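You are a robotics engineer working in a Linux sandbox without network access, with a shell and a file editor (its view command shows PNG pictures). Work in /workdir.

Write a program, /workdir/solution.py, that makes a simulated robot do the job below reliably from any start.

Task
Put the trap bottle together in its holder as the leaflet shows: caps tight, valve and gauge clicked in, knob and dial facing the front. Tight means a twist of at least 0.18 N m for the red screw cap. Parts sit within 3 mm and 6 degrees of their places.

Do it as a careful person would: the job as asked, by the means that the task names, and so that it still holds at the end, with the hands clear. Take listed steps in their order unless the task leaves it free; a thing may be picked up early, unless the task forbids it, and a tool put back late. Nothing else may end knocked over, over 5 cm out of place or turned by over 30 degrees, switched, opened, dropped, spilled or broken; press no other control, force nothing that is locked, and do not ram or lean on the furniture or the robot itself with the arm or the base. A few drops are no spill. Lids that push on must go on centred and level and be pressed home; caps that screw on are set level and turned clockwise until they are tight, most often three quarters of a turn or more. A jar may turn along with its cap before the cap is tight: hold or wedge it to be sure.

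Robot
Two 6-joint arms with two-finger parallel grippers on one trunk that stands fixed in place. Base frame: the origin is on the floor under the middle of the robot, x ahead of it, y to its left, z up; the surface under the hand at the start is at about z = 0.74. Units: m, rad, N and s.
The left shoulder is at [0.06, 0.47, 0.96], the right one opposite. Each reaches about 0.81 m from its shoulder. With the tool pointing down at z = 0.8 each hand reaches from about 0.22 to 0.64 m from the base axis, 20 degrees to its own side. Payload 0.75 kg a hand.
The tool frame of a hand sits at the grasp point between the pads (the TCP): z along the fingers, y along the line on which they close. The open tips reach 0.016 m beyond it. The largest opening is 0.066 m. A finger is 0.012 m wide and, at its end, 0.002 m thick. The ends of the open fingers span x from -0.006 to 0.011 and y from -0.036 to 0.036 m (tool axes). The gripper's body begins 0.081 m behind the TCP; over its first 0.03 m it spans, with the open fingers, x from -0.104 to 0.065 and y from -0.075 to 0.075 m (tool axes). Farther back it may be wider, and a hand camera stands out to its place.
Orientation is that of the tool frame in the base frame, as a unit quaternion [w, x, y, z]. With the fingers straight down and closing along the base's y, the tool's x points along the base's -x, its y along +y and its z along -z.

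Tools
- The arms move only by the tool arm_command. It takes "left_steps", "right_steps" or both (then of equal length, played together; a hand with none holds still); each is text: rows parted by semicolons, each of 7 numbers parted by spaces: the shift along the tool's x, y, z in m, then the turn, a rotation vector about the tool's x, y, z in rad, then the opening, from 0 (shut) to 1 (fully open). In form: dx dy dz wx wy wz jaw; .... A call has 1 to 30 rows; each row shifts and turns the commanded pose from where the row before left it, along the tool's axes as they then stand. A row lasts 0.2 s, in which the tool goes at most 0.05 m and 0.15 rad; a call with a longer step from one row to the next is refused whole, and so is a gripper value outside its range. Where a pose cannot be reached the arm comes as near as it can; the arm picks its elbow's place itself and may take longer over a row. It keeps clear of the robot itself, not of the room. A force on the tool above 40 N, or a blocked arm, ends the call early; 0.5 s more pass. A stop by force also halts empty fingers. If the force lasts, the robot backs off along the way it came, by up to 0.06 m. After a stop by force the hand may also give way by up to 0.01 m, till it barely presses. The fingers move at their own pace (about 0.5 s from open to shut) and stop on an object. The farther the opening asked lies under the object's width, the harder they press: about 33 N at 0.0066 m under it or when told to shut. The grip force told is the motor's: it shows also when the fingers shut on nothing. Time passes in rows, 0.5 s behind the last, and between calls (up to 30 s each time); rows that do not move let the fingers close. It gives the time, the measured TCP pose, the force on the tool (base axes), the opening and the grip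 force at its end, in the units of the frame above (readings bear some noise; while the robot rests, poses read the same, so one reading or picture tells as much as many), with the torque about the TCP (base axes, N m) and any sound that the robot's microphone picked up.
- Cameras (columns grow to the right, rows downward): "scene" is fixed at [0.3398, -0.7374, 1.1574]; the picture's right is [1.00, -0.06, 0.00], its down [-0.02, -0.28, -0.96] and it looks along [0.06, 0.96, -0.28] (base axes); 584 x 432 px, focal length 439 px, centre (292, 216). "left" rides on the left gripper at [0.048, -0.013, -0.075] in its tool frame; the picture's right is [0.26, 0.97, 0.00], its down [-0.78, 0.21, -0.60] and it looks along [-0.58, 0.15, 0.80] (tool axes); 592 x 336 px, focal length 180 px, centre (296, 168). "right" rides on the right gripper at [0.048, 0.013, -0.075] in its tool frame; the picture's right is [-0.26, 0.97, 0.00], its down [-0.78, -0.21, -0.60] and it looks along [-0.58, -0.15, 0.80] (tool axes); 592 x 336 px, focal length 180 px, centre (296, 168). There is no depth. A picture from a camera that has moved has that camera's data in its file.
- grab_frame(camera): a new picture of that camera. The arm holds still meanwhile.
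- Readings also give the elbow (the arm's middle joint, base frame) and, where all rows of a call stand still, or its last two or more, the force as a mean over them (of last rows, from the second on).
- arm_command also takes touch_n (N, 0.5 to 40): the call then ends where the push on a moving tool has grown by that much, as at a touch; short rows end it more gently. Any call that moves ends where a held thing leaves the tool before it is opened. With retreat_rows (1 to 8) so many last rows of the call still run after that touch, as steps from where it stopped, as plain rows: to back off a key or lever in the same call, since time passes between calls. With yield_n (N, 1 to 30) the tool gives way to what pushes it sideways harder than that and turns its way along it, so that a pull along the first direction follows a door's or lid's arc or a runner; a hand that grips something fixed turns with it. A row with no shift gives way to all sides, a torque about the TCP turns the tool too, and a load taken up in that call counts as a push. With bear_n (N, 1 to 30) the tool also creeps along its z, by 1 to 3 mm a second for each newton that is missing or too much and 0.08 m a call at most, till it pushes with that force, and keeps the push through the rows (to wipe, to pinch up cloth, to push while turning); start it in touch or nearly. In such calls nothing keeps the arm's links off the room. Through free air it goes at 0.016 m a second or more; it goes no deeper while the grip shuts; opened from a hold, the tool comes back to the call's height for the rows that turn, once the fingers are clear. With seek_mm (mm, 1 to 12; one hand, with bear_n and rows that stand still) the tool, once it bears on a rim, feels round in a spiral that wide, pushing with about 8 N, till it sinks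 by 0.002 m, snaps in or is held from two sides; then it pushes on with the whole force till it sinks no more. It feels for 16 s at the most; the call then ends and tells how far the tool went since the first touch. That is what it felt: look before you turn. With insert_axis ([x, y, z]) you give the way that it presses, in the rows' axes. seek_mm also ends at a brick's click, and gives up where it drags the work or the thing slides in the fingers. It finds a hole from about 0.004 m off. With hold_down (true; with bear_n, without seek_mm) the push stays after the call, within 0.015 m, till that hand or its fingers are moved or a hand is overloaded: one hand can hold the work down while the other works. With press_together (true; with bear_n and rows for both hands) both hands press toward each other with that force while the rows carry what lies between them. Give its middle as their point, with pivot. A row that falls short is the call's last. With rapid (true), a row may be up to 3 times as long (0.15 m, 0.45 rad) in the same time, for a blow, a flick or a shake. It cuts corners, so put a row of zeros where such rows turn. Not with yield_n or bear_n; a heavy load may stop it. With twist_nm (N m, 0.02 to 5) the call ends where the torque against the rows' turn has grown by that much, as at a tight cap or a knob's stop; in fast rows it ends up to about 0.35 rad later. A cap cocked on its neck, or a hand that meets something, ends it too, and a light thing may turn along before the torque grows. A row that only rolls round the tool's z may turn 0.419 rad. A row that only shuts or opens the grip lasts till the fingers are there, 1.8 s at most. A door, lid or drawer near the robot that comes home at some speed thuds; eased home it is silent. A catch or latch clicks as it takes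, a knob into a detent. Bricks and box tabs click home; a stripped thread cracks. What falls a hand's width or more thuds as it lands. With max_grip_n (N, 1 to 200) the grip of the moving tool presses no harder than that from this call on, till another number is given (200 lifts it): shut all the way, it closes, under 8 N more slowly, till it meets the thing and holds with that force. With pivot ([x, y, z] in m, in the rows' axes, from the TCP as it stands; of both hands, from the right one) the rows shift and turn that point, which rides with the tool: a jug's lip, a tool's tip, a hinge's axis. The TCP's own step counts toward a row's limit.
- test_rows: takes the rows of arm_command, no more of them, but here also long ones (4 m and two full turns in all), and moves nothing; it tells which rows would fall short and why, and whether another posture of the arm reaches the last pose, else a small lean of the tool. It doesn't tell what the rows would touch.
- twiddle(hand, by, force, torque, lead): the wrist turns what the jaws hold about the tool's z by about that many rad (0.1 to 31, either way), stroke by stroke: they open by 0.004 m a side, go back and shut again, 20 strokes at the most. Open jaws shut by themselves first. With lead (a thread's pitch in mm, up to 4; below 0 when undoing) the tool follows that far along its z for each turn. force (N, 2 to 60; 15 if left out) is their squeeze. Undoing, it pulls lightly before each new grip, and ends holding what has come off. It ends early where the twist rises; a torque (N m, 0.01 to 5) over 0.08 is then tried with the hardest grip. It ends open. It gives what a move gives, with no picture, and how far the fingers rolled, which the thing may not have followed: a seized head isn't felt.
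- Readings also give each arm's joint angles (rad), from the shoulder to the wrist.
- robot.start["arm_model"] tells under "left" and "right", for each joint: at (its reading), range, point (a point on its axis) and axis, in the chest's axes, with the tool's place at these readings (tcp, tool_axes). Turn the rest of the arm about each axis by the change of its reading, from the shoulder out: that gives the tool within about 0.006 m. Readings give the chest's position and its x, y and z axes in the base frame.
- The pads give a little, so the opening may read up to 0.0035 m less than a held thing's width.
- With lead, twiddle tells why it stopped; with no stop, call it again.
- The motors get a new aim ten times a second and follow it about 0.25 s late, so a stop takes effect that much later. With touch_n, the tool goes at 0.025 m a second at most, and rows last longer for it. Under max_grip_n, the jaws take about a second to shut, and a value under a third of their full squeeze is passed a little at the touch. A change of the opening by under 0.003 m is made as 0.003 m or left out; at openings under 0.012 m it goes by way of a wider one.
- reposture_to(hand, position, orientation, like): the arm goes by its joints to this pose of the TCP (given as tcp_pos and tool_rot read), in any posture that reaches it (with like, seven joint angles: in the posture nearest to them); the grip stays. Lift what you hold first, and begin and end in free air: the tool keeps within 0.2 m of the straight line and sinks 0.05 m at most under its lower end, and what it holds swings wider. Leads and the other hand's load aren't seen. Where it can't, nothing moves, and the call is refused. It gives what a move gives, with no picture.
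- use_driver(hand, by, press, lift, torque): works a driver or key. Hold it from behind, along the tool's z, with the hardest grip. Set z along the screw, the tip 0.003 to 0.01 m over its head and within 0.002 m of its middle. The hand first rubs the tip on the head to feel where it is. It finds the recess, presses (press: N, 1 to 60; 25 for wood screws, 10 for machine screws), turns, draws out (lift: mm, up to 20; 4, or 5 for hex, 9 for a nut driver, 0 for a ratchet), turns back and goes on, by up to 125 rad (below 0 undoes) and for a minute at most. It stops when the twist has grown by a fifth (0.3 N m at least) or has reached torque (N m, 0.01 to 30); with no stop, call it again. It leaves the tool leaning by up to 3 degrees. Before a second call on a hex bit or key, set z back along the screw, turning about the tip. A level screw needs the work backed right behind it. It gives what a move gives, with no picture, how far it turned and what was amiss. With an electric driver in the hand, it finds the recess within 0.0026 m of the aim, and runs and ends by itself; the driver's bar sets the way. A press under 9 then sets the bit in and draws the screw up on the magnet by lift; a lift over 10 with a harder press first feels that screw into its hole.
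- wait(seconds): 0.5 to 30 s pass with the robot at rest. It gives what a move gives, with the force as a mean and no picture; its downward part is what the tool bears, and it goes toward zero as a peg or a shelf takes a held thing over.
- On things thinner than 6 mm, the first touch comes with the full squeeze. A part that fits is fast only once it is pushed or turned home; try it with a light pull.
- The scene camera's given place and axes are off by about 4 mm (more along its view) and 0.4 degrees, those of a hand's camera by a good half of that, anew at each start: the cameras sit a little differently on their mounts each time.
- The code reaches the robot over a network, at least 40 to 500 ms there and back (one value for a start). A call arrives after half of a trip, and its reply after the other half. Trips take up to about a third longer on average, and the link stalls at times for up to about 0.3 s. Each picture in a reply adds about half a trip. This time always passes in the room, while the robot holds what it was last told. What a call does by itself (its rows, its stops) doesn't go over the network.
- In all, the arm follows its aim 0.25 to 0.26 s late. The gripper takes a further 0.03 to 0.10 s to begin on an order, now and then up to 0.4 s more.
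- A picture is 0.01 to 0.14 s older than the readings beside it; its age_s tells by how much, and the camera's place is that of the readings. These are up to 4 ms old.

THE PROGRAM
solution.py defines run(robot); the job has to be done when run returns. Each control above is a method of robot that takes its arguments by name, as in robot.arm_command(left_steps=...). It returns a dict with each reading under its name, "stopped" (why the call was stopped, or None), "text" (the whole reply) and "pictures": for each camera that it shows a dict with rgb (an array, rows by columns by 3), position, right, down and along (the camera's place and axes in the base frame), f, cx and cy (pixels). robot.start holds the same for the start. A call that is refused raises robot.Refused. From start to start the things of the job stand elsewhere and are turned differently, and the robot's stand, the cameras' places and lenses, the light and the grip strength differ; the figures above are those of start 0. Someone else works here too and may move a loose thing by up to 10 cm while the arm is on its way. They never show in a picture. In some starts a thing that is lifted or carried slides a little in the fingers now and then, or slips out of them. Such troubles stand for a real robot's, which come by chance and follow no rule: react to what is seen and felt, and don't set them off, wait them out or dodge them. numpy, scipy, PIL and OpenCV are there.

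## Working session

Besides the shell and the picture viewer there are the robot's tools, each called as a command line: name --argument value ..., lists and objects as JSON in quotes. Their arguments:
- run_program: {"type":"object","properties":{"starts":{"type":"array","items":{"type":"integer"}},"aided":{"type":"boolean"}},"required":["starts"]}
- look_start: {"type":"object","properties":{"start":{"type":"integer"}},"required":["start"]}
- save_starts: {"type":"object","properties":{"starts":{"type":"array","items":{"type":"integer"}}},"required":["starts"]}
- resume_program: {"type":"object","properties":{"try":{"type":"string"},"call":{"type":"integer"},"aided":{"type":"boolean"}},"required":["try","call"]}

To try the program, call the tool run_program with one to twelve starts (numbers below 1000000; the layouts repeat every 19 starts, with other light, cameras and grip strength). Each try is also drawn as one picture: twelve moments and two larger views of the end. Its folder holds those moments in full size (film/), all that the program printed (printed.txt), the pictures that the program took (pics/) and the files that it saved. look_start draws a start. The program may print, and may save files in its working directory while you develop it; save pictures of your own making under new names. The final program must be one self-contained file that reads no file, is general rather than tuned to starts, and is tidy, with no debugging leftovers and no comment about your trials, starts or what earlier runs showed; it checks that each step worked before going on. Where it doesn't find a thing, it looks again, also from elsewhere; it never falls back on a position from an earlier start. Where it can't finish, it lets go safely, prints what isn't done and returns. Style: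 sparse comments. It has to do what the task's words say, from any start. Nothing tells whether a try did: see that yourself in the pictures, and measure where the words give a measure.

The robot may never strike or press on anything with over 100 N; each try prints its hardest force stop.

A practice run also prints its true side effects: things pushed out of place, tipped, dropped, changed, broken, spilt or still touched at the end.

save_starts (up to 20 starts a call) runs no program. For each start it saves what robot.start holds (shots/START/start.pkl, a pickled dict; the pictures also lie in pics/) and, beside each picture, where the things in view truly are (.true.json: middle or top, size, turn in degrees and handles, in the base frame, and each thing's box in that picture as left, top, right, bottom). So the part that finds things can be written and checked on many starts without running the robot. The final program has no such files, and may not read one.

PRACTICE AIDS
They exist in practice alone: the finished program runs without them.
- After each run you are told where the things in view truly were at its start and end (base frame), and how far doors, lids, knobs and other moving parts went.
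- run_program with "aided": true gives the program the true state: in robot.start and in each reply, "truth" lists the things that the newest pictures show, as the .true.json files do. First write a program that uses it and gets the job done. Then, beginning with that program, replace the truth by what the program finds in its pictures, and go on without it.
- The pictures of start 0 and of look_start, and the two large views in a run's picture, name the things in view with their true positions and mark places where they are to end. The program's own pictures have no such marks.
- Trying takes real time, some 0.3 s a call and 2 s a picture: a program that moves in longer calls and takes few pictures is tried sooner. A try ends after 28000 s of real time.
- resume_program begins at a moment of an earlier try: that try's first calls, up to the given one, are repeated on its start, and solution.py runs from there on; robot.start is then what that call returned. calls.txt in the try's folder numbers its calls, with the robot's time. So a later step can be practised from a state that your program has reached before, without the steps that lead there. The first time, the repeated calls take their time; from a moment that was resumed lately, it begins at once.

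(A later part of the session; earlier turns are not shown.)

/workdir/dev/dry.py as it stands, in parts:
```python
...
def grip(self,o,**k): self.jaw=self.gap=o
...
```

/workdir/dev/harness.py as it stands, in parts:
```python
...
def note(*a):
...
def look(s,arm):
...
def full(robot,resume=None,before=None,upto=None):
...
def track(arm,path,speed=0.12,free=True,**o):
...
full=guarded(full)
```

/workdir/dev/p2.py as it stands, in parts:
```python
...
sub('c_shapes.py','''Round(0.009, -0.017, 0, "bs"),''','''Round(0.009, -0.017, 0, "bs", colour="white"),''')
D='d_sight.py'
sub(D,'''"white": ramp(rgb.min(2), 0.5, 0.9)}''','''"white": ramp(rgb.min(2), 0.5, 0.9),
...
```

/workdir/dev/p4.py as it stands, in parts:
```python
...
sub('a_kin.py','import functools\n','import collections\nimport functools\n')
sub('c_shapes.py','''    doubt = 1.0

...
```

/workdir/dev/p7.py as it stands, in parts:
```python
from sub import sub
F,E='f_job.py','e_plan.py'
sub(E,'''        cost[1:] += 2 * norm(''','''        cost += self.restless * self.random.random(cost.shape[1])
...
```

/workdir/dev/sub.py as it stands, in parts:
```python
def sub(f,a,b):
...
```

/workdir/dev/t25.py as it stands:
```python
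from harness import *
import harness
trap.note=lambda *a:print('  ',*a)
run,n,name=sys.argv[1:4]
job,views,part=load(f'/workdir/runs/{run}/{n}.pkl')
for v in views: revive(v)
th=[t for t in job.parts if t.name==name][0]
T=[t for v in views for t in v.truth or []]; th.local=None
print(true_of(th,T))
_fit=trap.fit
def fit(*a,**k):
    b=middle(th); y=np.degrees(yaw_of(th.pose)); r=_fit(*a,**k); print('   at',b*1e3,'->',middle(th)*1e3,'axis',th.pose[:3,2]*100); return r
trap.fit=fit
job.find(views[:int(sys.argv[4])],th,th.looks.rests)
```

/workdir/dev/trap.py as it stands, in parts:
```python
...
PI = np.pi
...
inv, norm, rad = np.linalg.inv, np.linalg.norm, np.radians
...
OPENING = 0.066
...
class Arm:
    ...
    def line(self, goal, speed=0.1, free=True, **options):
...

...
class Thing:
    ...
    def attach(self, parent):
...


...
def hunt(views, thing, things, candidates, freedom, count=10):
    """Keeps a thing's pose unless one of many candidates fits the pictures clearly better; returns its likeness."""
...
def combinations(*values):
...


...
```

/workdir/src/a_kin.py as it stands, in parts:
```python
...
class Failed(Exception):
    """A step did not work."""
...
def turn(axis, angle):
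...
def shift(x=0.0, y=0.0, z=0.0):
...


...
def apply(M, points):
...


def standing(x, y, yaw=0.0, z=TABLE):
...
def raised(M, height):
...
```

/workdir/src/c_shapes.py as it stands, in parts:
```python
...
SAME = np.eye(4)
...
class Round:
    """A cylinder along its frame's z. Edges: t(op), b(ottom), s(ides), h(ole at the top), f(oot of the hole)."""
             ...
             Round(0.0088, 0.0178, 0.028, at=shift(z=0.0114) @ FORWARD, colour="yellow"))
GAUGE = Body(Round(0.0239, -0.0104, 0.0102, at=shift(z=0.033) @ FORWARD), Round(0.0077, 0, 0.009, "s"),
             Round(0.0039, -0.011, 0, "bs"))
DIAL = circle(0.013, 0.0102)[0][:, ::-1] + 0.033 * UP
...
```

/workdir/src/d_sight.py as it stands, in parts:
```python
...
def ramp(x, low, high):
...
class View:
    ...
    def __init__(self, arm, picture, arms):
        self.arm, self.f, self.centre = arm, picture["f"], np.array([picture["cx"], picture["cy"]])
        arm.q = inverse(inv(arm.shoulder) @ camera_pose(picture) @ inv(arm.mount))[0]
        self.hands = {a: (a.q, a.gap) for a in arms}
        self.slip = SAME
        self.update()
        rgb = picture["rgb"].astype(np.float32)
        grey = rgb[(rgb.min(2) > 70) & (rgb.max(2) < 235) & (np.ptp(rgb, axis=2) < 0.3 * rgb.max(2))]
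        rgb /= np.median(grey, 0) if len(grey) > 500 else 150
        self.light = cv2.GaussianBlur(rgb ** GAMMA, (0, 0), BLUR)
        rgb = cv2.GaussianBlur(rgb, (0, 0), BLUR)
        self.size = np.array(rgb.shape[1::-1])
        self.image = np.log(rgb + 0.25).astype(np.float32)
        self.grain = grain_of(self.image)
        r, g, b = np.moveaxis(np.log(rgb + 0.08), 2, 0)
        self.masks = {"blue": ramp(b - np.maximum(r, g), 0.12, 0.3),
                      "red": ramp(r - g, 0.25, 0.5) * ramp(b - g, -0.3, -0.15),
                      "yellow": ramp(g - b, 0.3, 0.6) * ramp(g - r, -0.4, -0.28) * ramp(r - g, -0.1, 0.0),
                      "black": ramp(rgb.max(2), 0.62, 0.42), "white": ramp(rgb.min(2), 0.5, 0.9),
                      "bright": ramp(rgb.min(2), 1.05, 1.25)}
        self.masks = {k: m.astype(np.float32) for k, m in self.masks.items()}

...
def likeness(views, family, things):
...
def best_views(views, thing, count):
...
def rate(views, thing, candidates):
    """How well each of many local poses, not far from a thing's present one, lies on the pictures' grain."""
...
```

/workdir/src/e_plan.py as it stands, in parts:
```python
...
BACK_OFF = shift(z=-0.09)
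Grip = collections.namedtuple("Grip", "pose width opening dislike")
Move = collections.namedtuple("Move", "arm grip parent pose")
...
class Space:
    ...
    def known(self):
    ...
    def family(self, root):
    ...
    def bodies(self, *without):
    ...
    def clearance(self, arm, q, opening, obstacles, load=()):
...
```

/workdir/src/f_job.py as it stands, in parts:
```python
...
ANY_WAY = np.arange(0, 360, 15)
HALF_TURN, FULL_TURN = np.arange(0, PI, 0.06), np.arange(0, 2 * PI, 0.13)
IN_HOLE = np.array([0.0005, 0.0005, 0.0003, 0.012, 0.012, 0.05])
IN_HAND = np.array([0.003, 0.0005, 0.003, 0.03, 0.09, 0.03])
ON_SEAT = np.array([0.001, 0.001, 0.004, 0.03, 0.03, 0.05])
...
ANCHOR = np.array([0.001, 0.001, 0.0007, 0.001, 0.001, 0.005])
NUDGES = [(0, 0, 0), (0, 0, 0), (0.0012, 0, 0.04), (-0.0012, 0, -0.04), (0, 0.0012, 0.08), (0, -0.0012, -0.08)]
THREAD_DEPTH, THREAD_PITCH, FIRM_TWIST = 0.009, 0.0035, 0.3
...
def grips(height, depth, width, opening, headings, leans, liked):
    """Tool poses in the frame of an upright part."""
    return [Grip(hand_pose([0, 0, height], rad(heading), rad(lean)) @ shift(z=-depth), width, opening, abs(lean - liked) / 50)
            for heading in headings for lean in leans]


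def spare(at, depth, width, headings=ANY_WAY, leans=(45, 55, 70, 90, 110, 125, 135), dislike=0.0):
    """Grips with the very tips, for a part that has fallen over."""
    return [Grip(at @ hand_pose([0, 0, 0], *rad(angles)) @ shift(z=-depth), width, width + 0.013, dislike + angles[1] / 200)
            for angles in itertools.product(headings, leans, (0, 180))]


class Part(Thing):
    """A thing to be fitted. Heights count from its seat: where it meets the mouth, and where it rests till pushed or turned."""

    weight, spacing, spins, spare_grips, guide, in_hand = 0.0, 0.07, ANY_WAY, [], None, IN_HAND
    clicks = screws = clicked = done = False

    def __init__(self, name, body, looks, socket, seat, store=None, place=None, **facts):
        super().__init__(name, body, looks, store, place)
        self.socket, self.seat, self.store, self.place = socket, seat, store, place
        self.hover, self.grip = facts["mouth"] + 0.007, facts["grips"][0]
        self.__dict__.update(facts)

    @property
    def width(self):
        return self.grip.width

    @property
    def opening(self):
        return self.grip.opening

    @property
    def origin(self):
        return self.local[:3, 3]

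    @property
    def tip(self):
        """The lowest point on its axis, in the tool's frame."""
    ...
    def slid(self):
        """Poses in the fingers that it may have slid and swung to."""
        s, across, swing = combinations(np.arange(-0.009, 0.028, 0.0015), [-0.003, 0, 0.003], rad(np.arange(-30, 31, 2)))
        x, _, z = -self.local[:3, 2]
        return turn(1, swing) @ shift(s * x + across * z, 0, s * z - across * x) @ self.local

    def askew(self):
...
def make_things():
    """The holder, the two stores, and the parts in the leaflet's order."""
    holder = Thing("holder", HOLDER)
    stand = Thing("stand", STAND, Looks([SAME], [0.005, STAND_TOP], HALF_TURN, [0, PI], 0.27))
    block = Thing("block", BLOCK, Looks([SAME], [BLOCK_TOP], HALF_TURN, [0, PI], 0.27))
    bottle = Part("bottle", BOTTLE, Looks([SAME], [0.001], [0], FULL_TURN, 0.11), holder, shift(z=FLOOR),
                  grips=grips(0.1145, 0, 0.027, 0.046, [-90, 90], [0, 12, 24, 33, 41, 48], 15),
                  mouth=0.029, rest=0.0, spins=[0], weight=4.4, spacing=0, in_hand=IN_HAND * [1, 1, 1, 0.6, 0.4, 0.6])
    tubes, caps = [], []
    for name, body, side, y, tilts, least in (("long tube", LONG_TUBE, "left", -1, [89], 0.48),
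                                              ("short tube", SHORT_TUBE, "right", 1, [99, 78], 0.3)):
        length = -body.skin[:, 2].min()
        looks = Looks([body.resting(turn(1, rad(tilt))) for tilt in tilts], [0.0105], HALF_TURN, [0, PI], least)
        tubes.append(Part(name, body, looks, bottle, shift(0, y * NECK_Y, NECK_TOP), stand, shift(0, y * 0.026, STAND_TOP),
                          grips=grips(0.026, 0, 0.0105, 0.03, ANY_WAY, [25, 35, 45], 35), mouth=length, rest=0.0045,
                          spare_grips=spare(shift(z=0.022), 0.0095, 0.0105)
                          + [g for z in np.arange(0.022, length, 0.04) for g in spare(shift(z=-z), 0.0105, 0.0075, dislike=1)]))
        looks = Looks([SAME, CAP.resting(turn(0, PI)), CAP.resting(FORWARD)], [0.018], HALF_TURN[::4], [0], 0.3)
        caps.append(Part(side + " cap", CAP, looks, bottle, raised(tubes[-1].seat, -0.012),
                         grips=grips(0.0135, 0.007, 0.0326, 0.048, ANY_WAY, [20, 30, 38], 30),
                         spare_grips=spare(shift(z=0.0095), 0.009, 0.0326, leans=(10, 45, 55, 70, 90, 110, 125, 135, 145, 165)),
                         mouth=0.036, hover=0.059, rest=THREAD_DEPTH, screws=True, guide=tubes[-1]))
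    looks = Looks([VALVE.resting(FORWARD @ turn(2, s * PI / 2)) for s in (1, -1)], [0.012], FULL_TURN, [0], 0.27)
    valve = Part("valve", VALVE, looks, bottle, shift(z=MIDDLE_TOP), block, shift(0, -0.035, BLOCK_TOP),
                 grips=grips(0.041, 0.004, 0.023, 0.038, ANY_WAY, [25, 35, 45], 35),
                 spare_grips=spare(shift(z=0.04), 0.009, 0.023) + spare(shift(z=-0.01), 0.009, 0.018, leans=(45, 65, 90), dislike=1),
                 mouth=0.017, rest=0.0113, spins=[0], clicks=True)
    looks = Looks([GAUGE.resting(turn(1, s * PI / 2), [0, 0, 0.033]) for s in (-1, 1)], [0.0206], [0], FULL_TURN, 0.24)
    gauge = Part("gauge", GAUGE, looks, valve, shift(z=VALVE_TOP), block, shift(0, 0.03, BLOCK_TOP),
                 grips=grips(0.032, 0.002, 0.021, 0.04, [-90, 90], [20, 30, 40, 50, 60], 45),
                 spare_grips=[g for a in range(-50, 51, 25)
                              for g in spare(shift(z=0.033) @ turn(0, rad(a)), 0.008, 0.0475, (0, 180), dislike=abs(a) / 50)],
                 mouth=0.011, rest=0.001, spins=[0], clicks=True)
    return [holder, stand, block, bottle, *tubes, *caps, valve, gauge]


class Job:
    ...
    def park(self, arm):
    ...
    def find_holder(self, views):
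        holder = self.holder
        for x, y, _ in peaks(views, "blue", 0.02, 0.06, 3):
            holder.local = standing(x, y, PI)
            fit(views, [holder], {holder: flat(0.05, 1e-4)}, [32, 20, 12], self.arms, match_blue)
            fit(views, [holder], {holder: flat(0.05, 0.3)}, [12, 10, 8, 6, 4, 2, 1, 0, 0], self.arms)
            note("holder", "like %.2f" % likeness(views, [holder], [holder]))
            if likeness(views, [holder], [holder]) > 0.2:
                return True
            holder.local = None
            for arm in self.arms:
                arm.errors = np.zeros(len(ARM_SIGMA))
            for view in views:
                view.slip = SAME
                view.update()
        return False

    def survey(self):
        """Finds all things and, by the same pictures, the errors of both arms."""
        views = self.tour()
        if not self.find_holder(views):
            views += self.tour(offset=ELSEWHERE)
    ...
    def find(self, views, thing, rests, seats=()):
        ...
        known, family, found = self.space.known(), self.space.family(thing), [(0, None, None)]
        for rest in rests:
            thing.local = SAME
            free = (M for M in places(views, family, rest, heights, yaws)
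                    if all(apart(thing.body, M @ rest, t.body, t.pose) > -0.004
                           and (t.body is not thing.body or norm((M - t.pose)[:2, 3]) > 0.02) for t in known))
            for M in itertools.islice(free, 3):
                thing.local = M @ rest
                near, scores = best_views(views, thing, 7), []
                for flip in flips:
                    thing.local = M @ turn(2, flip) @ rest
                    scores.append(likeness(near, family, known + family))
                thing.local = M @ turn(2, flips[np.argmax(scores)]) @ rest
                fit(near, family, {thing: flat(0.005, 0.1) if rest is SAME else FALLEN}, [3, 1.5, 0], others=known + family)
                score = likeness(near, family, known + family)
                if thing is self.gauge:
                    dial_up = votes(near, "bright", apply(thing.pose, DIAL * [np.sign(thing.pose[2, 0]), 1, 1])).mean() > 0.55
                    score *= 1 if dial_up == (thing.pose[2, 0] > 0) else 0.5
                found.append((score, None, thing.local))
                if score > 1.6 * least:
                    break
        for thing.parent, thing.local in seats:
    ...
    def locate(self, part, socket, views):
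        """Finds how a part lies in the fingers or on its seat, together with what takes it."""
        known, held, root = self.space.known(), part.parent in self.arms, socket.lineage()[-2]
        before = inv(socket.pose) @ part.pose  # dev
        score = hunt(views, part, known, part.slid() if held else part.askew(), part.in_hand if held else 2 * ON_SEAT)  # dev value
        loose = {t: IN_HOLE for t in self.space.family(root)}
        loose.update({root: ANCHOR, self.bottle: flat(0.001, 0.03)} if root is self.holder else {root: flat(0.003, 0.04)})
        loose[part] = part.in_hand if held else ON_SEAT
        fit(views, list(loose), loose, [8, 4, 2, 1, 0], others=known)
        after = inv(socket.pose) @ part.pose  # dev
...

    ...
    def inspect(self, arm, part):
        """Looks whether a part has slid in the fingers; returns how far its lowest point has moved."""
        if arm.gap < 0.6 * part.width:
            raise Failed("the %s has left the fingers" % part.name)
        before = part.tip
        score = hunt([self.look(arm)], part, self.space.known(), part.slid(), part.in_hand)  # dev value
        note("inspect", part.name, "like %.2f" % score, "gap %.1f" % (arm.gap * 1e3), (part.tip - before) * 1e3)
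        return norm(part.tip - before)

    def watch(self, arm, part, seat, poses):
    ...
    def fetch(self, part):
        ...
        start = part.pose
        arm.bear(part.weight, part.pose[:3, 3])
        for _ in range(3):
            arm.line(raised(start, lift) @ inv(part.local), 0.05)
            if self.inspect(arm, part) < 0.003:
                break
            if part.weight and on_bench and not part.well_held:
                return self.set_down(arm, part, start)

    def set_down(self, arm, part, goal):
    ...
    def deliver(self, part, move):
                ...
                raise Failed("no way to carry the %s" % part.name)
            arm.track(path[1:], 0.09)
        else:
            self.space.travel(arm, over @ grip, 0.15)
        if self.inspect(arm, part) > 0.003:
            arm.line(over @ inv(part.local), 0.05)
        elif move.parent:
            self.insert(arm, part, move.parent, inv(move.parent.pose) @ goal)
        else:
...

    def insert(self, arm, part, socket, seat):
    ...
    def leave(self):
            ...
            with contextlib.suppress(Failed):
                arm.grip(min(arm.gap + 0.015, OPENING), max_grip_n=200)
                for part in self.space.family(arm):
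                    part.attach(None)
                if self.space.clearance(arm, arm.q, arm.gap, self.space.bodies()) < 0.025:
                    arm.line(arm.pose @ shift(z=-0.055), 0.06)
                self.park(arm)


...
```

```bash
cd /workdir/dev; python - <<'E'
from sub import sub
sub('f_job.py','''                near, scores = best_views(views, thing, 7), []
                for flip in flips:
                    thing.local = M @ turn(2, flip) @ rest
                    scores.append(likeness(near, family, known + family))
                thing.local = M @ turn(2, flips[np.argmax(scores)]) @ rest
''','''                near, options = best_views(views, thing, 7), []
                for flip in flips:
                    thing.local = M @ turn(2, flip) @ rest
                    if rest is not SAME:
                        poses = M @ turn(2, flip) @ AROUND @ rest
                        thing.local = poses[rate(near, thing, poses).argmax()]
                    options.append((likeness(near, family, known + family), thing.local))
                thing.local = max(options, key=lambda option: option[0])[1]
''')
sub('f_job.py','''NUDGES =''','''AROUND = standing(*combinations(np.arange(-6, 7) * 0.0025, np.arange(-6, 7) * 0.0025, np.arange(-3, 4) * 0.1), 0)
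NUDGES =''')
sub('c_shapes.py','''Round(0.0077, 0, 0.009, "s"),
             Round(0.0039, -0.011, 0, "bs"))''','''Round(0.0077, 0, 0.009, "s", colour="yellow"),
             Round(0.0039, -0.011, 0, "bs", colour="yellow"))''')
sub('d_sight.py','''ramp(g - r, -0.4, -0.28)''','''ramp(g - r, -0.5, -0.35)''')
sub('f_job.py','''[0.018], HALF_TURN[::4], [0], 0.3)''','''[0.018], HALF_TURN[::4], [0, PI], 0.3)''')
sub('f_job.py','''turn(2, s * PI / 2)) for s in (1, -1)]''','''turn(2, rad(roll))) for roll in (83, -83)]''')
sub('f_job.py','''-1, [89], 0.48)''','''-1, [87], 0.48)''')
sub('f_job.py','''HALF_TURN[::4], [0, PI], 0.3)''','''HALF_TURN[::4], [0, PI], 0.3)''')
E
python build.py; python t25.py 031_start97 search_377 "short tube" 60;  python t25.py 031_start104 search_785 "gauge" 60; cat t22.py
```

```text
{'name': 'short outlet tube', 'centre': [0.593, 0.126, 0.751], 'size': [0.023, 0.023, 0.072], 'yaw': -75.0, 'tilt': 99, 'foot_top_z': [0.73, 0.772]}
   at [564.4 117.9 750.8] -> [564.7 115.6 748.5] axis [-89.  -43.3 -14.6]
   at [594.8 131.7 750.8] -> [595.3 132.3 750.8] axis [-83.7 -52.2 -16.3]
   at [594.6 131.1 751.9] -> [596.2 130.9 748.5] axis [-92.4 -37.6   6.9]
   at [594.7 131.6 751.9] -> [596.3 131.  748.8] axis [-92.2 -38.2   6.1]
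   at [561.3 118.1 751.9] -> [562.  117.9 751.7] axis [-80.9 -55.1  20.3]
   find short tube [0.18, 0.6, 0.4, 0.41, 0.12]
{'name': 'vacuum gauge', 'centre': [0.414, 0.006, 0.751], 'size': [0.048, 0.022, 0.068], 'yaw': -79.0, 'tilt': 90, 'foot_top_z': [0.74, 0.762]}
   at [416.1   8.3 750.3] -> [416.5   8.3 749.3] axis [98.6 16.7 -0.4]
   at [699.5  43.7 750.3] -> [701.5  42.8 748.6] axis [-98.4 -15.9  -7.7]
   at [746.8  46.9 750.3] -> [749.1  44.5 750.5] axis [-98.3 -18.4  -2.8]
   at [416.1   8.4 750.3] -> [416.5   8.3 749.3] axis [98.6 16.8 -0.4]
   at [700.2  44.3 750.3] -> [701.6  43.  748.6] axis [-99.4  -7.5  -7.3]
   at [747.5  47.7 750.3] -> [749.7  46.3 750.4] axis [-93.6 -35.2  -2.7]
   find gauge [0.37, 0.06, 0.08, 0.19, 0.13, 0.17]
from harness import *
def lying(body,*turns):
    out=[]
    for M in turns:
        p=apply(M,body.skin); out.append(shift(*-(p.min(0)+p.max(0))[:2]/2,-p[:,2].min())@M)
    return out
FT=np.arange(0,2*PI,0.13)
SPEC={'long':([FORWARD],[0.0105],HALF_TURN,[0,PI]),'short':([turn(1,rad(97)),turn(1,rad(79))],[0.0105],HALF_TURN[::2],[0,PI]),
 'cap':([SAME,turn(0,PI),FORWARD],[0.018],HALF_TURN[::3],[0]),'valve':([FORWARD@turn(2,s*PI/2) for s in(1,-1)],[0.012],FT,[0]),
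 'gauge':([inv(FORWARD)],[0.0206],[0],FT)}
for s in map(int,sys.argv[1:]):
    job,views,at=load(f'/workdir/runs/028_start{s}/drops.pkl'); JOB[0]=job
    for v in views: revive(v)
    T=list({t['name']+str(np.round(t['centre'],2)):t for v in views for t in v.truth or [] if t['centre'][2]>0.7}.values())
    for p in job.parts[1:]:
        if p.name=='right cap': continue
        turns,heights,yaws,flips=[v for k,v in SPEC.items() if k in p.name][0]; t0=time.time(); known=job.space.known(); out=[]
        for ri,rest in enumerate(lying(p.body,*turns)):
            p.local=SAME; n=0
            for M in places(views,[p],rest,heights,yaws):
                if any(apart(p.body,M@rest,t.body,t.pose)<-0.004 for t in known): continue
                p.local=M@rest; near=best_views(views,p,7); sc=[]
                for f in flips:
                    p.local=M@turn(2,f)@rest; sc.append(likeness(near,[p],known+[p]))
                p.local=M@turn(2,flips[np.argmax(sc)])@rest
                fit(near,[p],{p:np.array([.005,.005,.003,.1,.1,.1])},[3,1.5,0],others=known+[p])
                out.append((likeness(near,[p],known+[p]),ri,n,p.local,colour_share(near,[p],known+[p]))); n+=1
                if n==5: break
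        out.sort(key=lambda o:-o[0]); txt=[]
        for o in out[:5]:
            p.local=o[3]; t=true_of(p,T); txt.append('%.2f/%.1f r%d n%d %s'%(o[0],o[4],o[1],o[2],'d%.0f t%.0f/%s'%(norm(middle(p)-t['centre'])*1e3,np.degrees(lean_of(p.pose)),t['tilt']) if t else '-'))
        p.local=None; print(s,p.name[:5],'%.0fs'%(time.time()-t0),' | '.join(txt),flush=True)
```

```bash
cd /workdir/dev; python - <<'E'
from sub import sub
sub('e_plan.py','"pose width opening dislike")','"pose width opening dislike spare")')
sub('f_job.py','''width, opening, abs(lean - liked) / 50)
''','''width, opening, abs(lean - liked) / 50, False)
''')
sub('f_job.py','''dislike + angles[1] / 200)
''','''dislike + angles[1] / 200, True)
''')
sub('f_job.py','''    weight, spacing, spins, spare_grips, guide, in_hand = 0.0, 0.07, ANY_WAY, [], None, IN_HAND
''','''    weight, spacing, spins, spare_grips, guide, rolls = 0.0, 0.07, ANY_WAY, [], None, SAME[None]
''')
sub('f_job.py','''    @property
    def well_held(self):''','''    @property
    def play(self):
        """Its freedom in the fingers."""
        return IN_HAND * ([1, 1, 1, 4, 1.5, 4] if self.grip.spare else [1, 1, 1, 0.6, 0.4, 0.6] if self.weight else 1)

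    @property
    def well_held(self):''')
sub('f_job.py',''', spacing=0, in_hand=IN_HAND * [1, 1, 1, 0.6, 0.4, 0.6])''',''', spacing=0)''')
sub('f_job.py','''part.in_hand if held else 2 * ON_SEAT''','''part.play if held else 2 * ON_SEAT''')
sub('f_job.py','''part.in_hand if held else ON_SEAT''','''part.play if held else ON_SEAT''')
sub('f_job.py','''        """Poses in the fingers that it may have slid and swung to."""
''','''        """Poses in the fingers that it may have slid, swung or rolled to."""
''')
sub('f_job.py','''        return turn(1, swing) @ shift(s * x + across * z, 0, s * z - across * x) @ self.local
''','''        slid = turn(1, swing) @ shift(s * x + across * z, 0, s * z - across * x) @ self.local
        return np.concatenate([slid, self.local @ self.rolls])
''')
sub('f_job.py','''rest=0.0113, spins=[0], clicks=True)''','''rest=0.0113, spins=[0], clicks=True, rolls=turn(2, ROLLS))''')
sub('f_job.py','''rest=0.001, spins=[0], clicks=True)''','''rest=0.001, spins=[0], clicks=True, rolls=shift(z=0.033) @ turn(0, ROLLS) @ shift(z=-0.033))''')
sub('f_job.py','''HALF_TURN, FULL_TURN = np.arange(0, PI, 0.06), np.arange(0, 2 * PI, 0.13)
''','''HALF_TURN, FULL_TURN, ROLLS = np.arange(0, PI, 0.06), np.arange(0, 2 * PI, 0.13), rad(np.arange(-30, 31, 2))
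''')
sub('f_job.py','''        """Looks whether a part has slid in the fingers; returns how far its lowest point has moved."""
        if arm.gap < 0.6 * part.width:
            raise Failed("the %s has left the fingers" % part.name)
        before = part.tip
        score = hunt([self.look(arm)], part, self.space.known(), part.slid(), part.in_hand)  # dev value
        note("inspect", part.name, "like %.2f" % score, "gap %.1f" % (arm.gap * 1e3), (part.tip - before) * 1e3)
        return norm(part.tip - before)
''','''        """Looks whether a part has slid in the fingers, and if so lifts it by as much as it has sunk."""
        if arm.gap < 0.6 * part.width:
            raise Failed("the %s has left the fingers" % part.name)
        tip, lowest = part.tip, part.lowest
        score = hunt([self.look(arm)], part, self.space.known(), part.slid(), part.play)  # dev value
        note("inspect", part.name, "like %.2f" % score, "gap %.1f" % (arm.gap * 1e3), (part.tip - tip) * 1e3)
        if lowest - part.lowest > 0.003:
            arm.line(raised(arm.pose, lowest - part.lowest), 0.05)
        return norm(part.tip - tip) > 0.003
''')
sub('f_job.py','''    @property
    def play(self):''','''    @property
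    def lowest(self):
        return apply(self.pose, self.body.skin)[:, 2].min()

    @property
    def play(self):''')
sub('f_job.py','''        for _ in range(3):
            arm.line(raised(start, lift) @ inv(part.local), 0.05)
            if self.inspect(arm, part) < 0.003:
                break
            if part.weight and on_bench and not part.well_held:
                return self.set_down(arm, part, start)
''','''        arm.line(raised(arm.pose, lift), 0.05)
        if self.inspect(arm, part):
            self.inspect(arm, part)
        if part.weight and on_bench and not part.well_held:
            self.set_down(arm, part, start)
''')
sub('f_job.py','''        if self.inspect(arm, part) > 0.003:
            arm.line(over @ inv(part.local), 0.05)
        elif move.parent:
''','''        if self.inspect(arm, part):
            return
        if move.parent:
''')
sub('f_job.py','''arm.track(path[1:], 0.09)''','''arm.track(path[1:], 0.05)''')
sub('f_job.py','''        for arm in self.arms:
            if self.space.clearance(arm, arm.q, arm.gap, self.space.bodies()) < 0.025:
                arm.grip(max(arm.gap, part.opening), max_grip_n=200)
                arm.line(arm.pose @ shift(z=-0.055), 0.06)
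''','''        for arm in self.arms:
            self.back_off(arm, max(arm.gap, part.opening))

    def back_off(self, arm, opening):
        """Opens a hand and, if it is close to something, draws it back as far as the arm allows."""
        arm.grip(opening, max_grip_n=200)
        if self.space.clearance(arm, arm.q, arm.gap, self.space.bodies()) < 0.025:
            with contextlib.suppress(Failed):
                for _ in range(3):
                    arm.line(arm.pose @ shift(z=-0.02), 0.06)
''')
sub('f_job.py','''                arm.grip(min(arm.gap + 0.015, OPENING), max_grip_n=200)
                for part in self.space.family(arm):
                    part.attach(None)
                if self.space.clearance(arm, arm.q, arm.gap, self.space.bodies()) < 0.025:
                    arm.line(arm.pose @ shift(z=-0.055), 0.06)
                self.park(arm)
''','''                for part in self.space.family(arm):
                    part.attach(None)
                self.back_off(arm, arm.gap + 0.015)
                self.park(arm)
''')
E
python build.py; python final.py; grep -n "\.\.\.\|def \|class " dry.py | head -20; python dry.py 0 3 | tail -3; cd ..; cat > solution.py <<'E'
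import sys; sys.path.insert(0,'/workdir/dev')
from harness import *
def run(robot): full(robot)
E
```

```text
unused in agreement {'points', 'glass'}
unused in match_blue {'things'}
unused in places {'score'}
unused in edges {'eye'}
long lines [966, 974, 1086, 1181, 1219, 1224] 1709 lines
5:def truth_pose(t):
9:def layout(s):
21:class R:
22:    class Refused(Exception): pass
23:    def __init__(s,n): s.start=pickle.load(open(f'/workdir/shots/{n}/start.pkl','rb'))
24:def track(self,path,speed=0,free=True,**o): self.q=np.array(path[-1]); self.reply=dict(text='snap',stopped=None); self.torque=np.ones(3); return None
26:def grip(self,o,**k): self.jaw=self.gap=o
28:def press(self,goal,force,point,rows=3):
31:def recover(self,part): raise RuntimeError(LOG[-1])
37:def close(self,arm,part,force=0): arm.jaw=0; arm.gap=part.width
40:def vantage(self,arm,points,*a,**k):
49:def note(*a):
56:def sp(self,cap):
59:def setup(s):

== 0 [bottl 2s] r12:bench0>l41:holde0 l41:holde0 [long  1s] l35:bottl0 [short 1s] l35:bottl0 [left  1s] l30:bottl0 strokes left 90 [right 2s] l30:bottl0 strokes left 90 [valve 2s] l35:bottl0 [gauge 1s] l40:valve0 
== 3 [bottl 2s] r12:bench0>r41:holde0 r41:holde0 [long  1s] l35:bottl0 [short 1s] l35:bottl0 [left  2s] l30:bottl0 strokes left 90 [right 2s] l30:bottl0 strokes right 90 [valve 1s] l35:bottl0 [gauge 1s] r50:valve0 
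```

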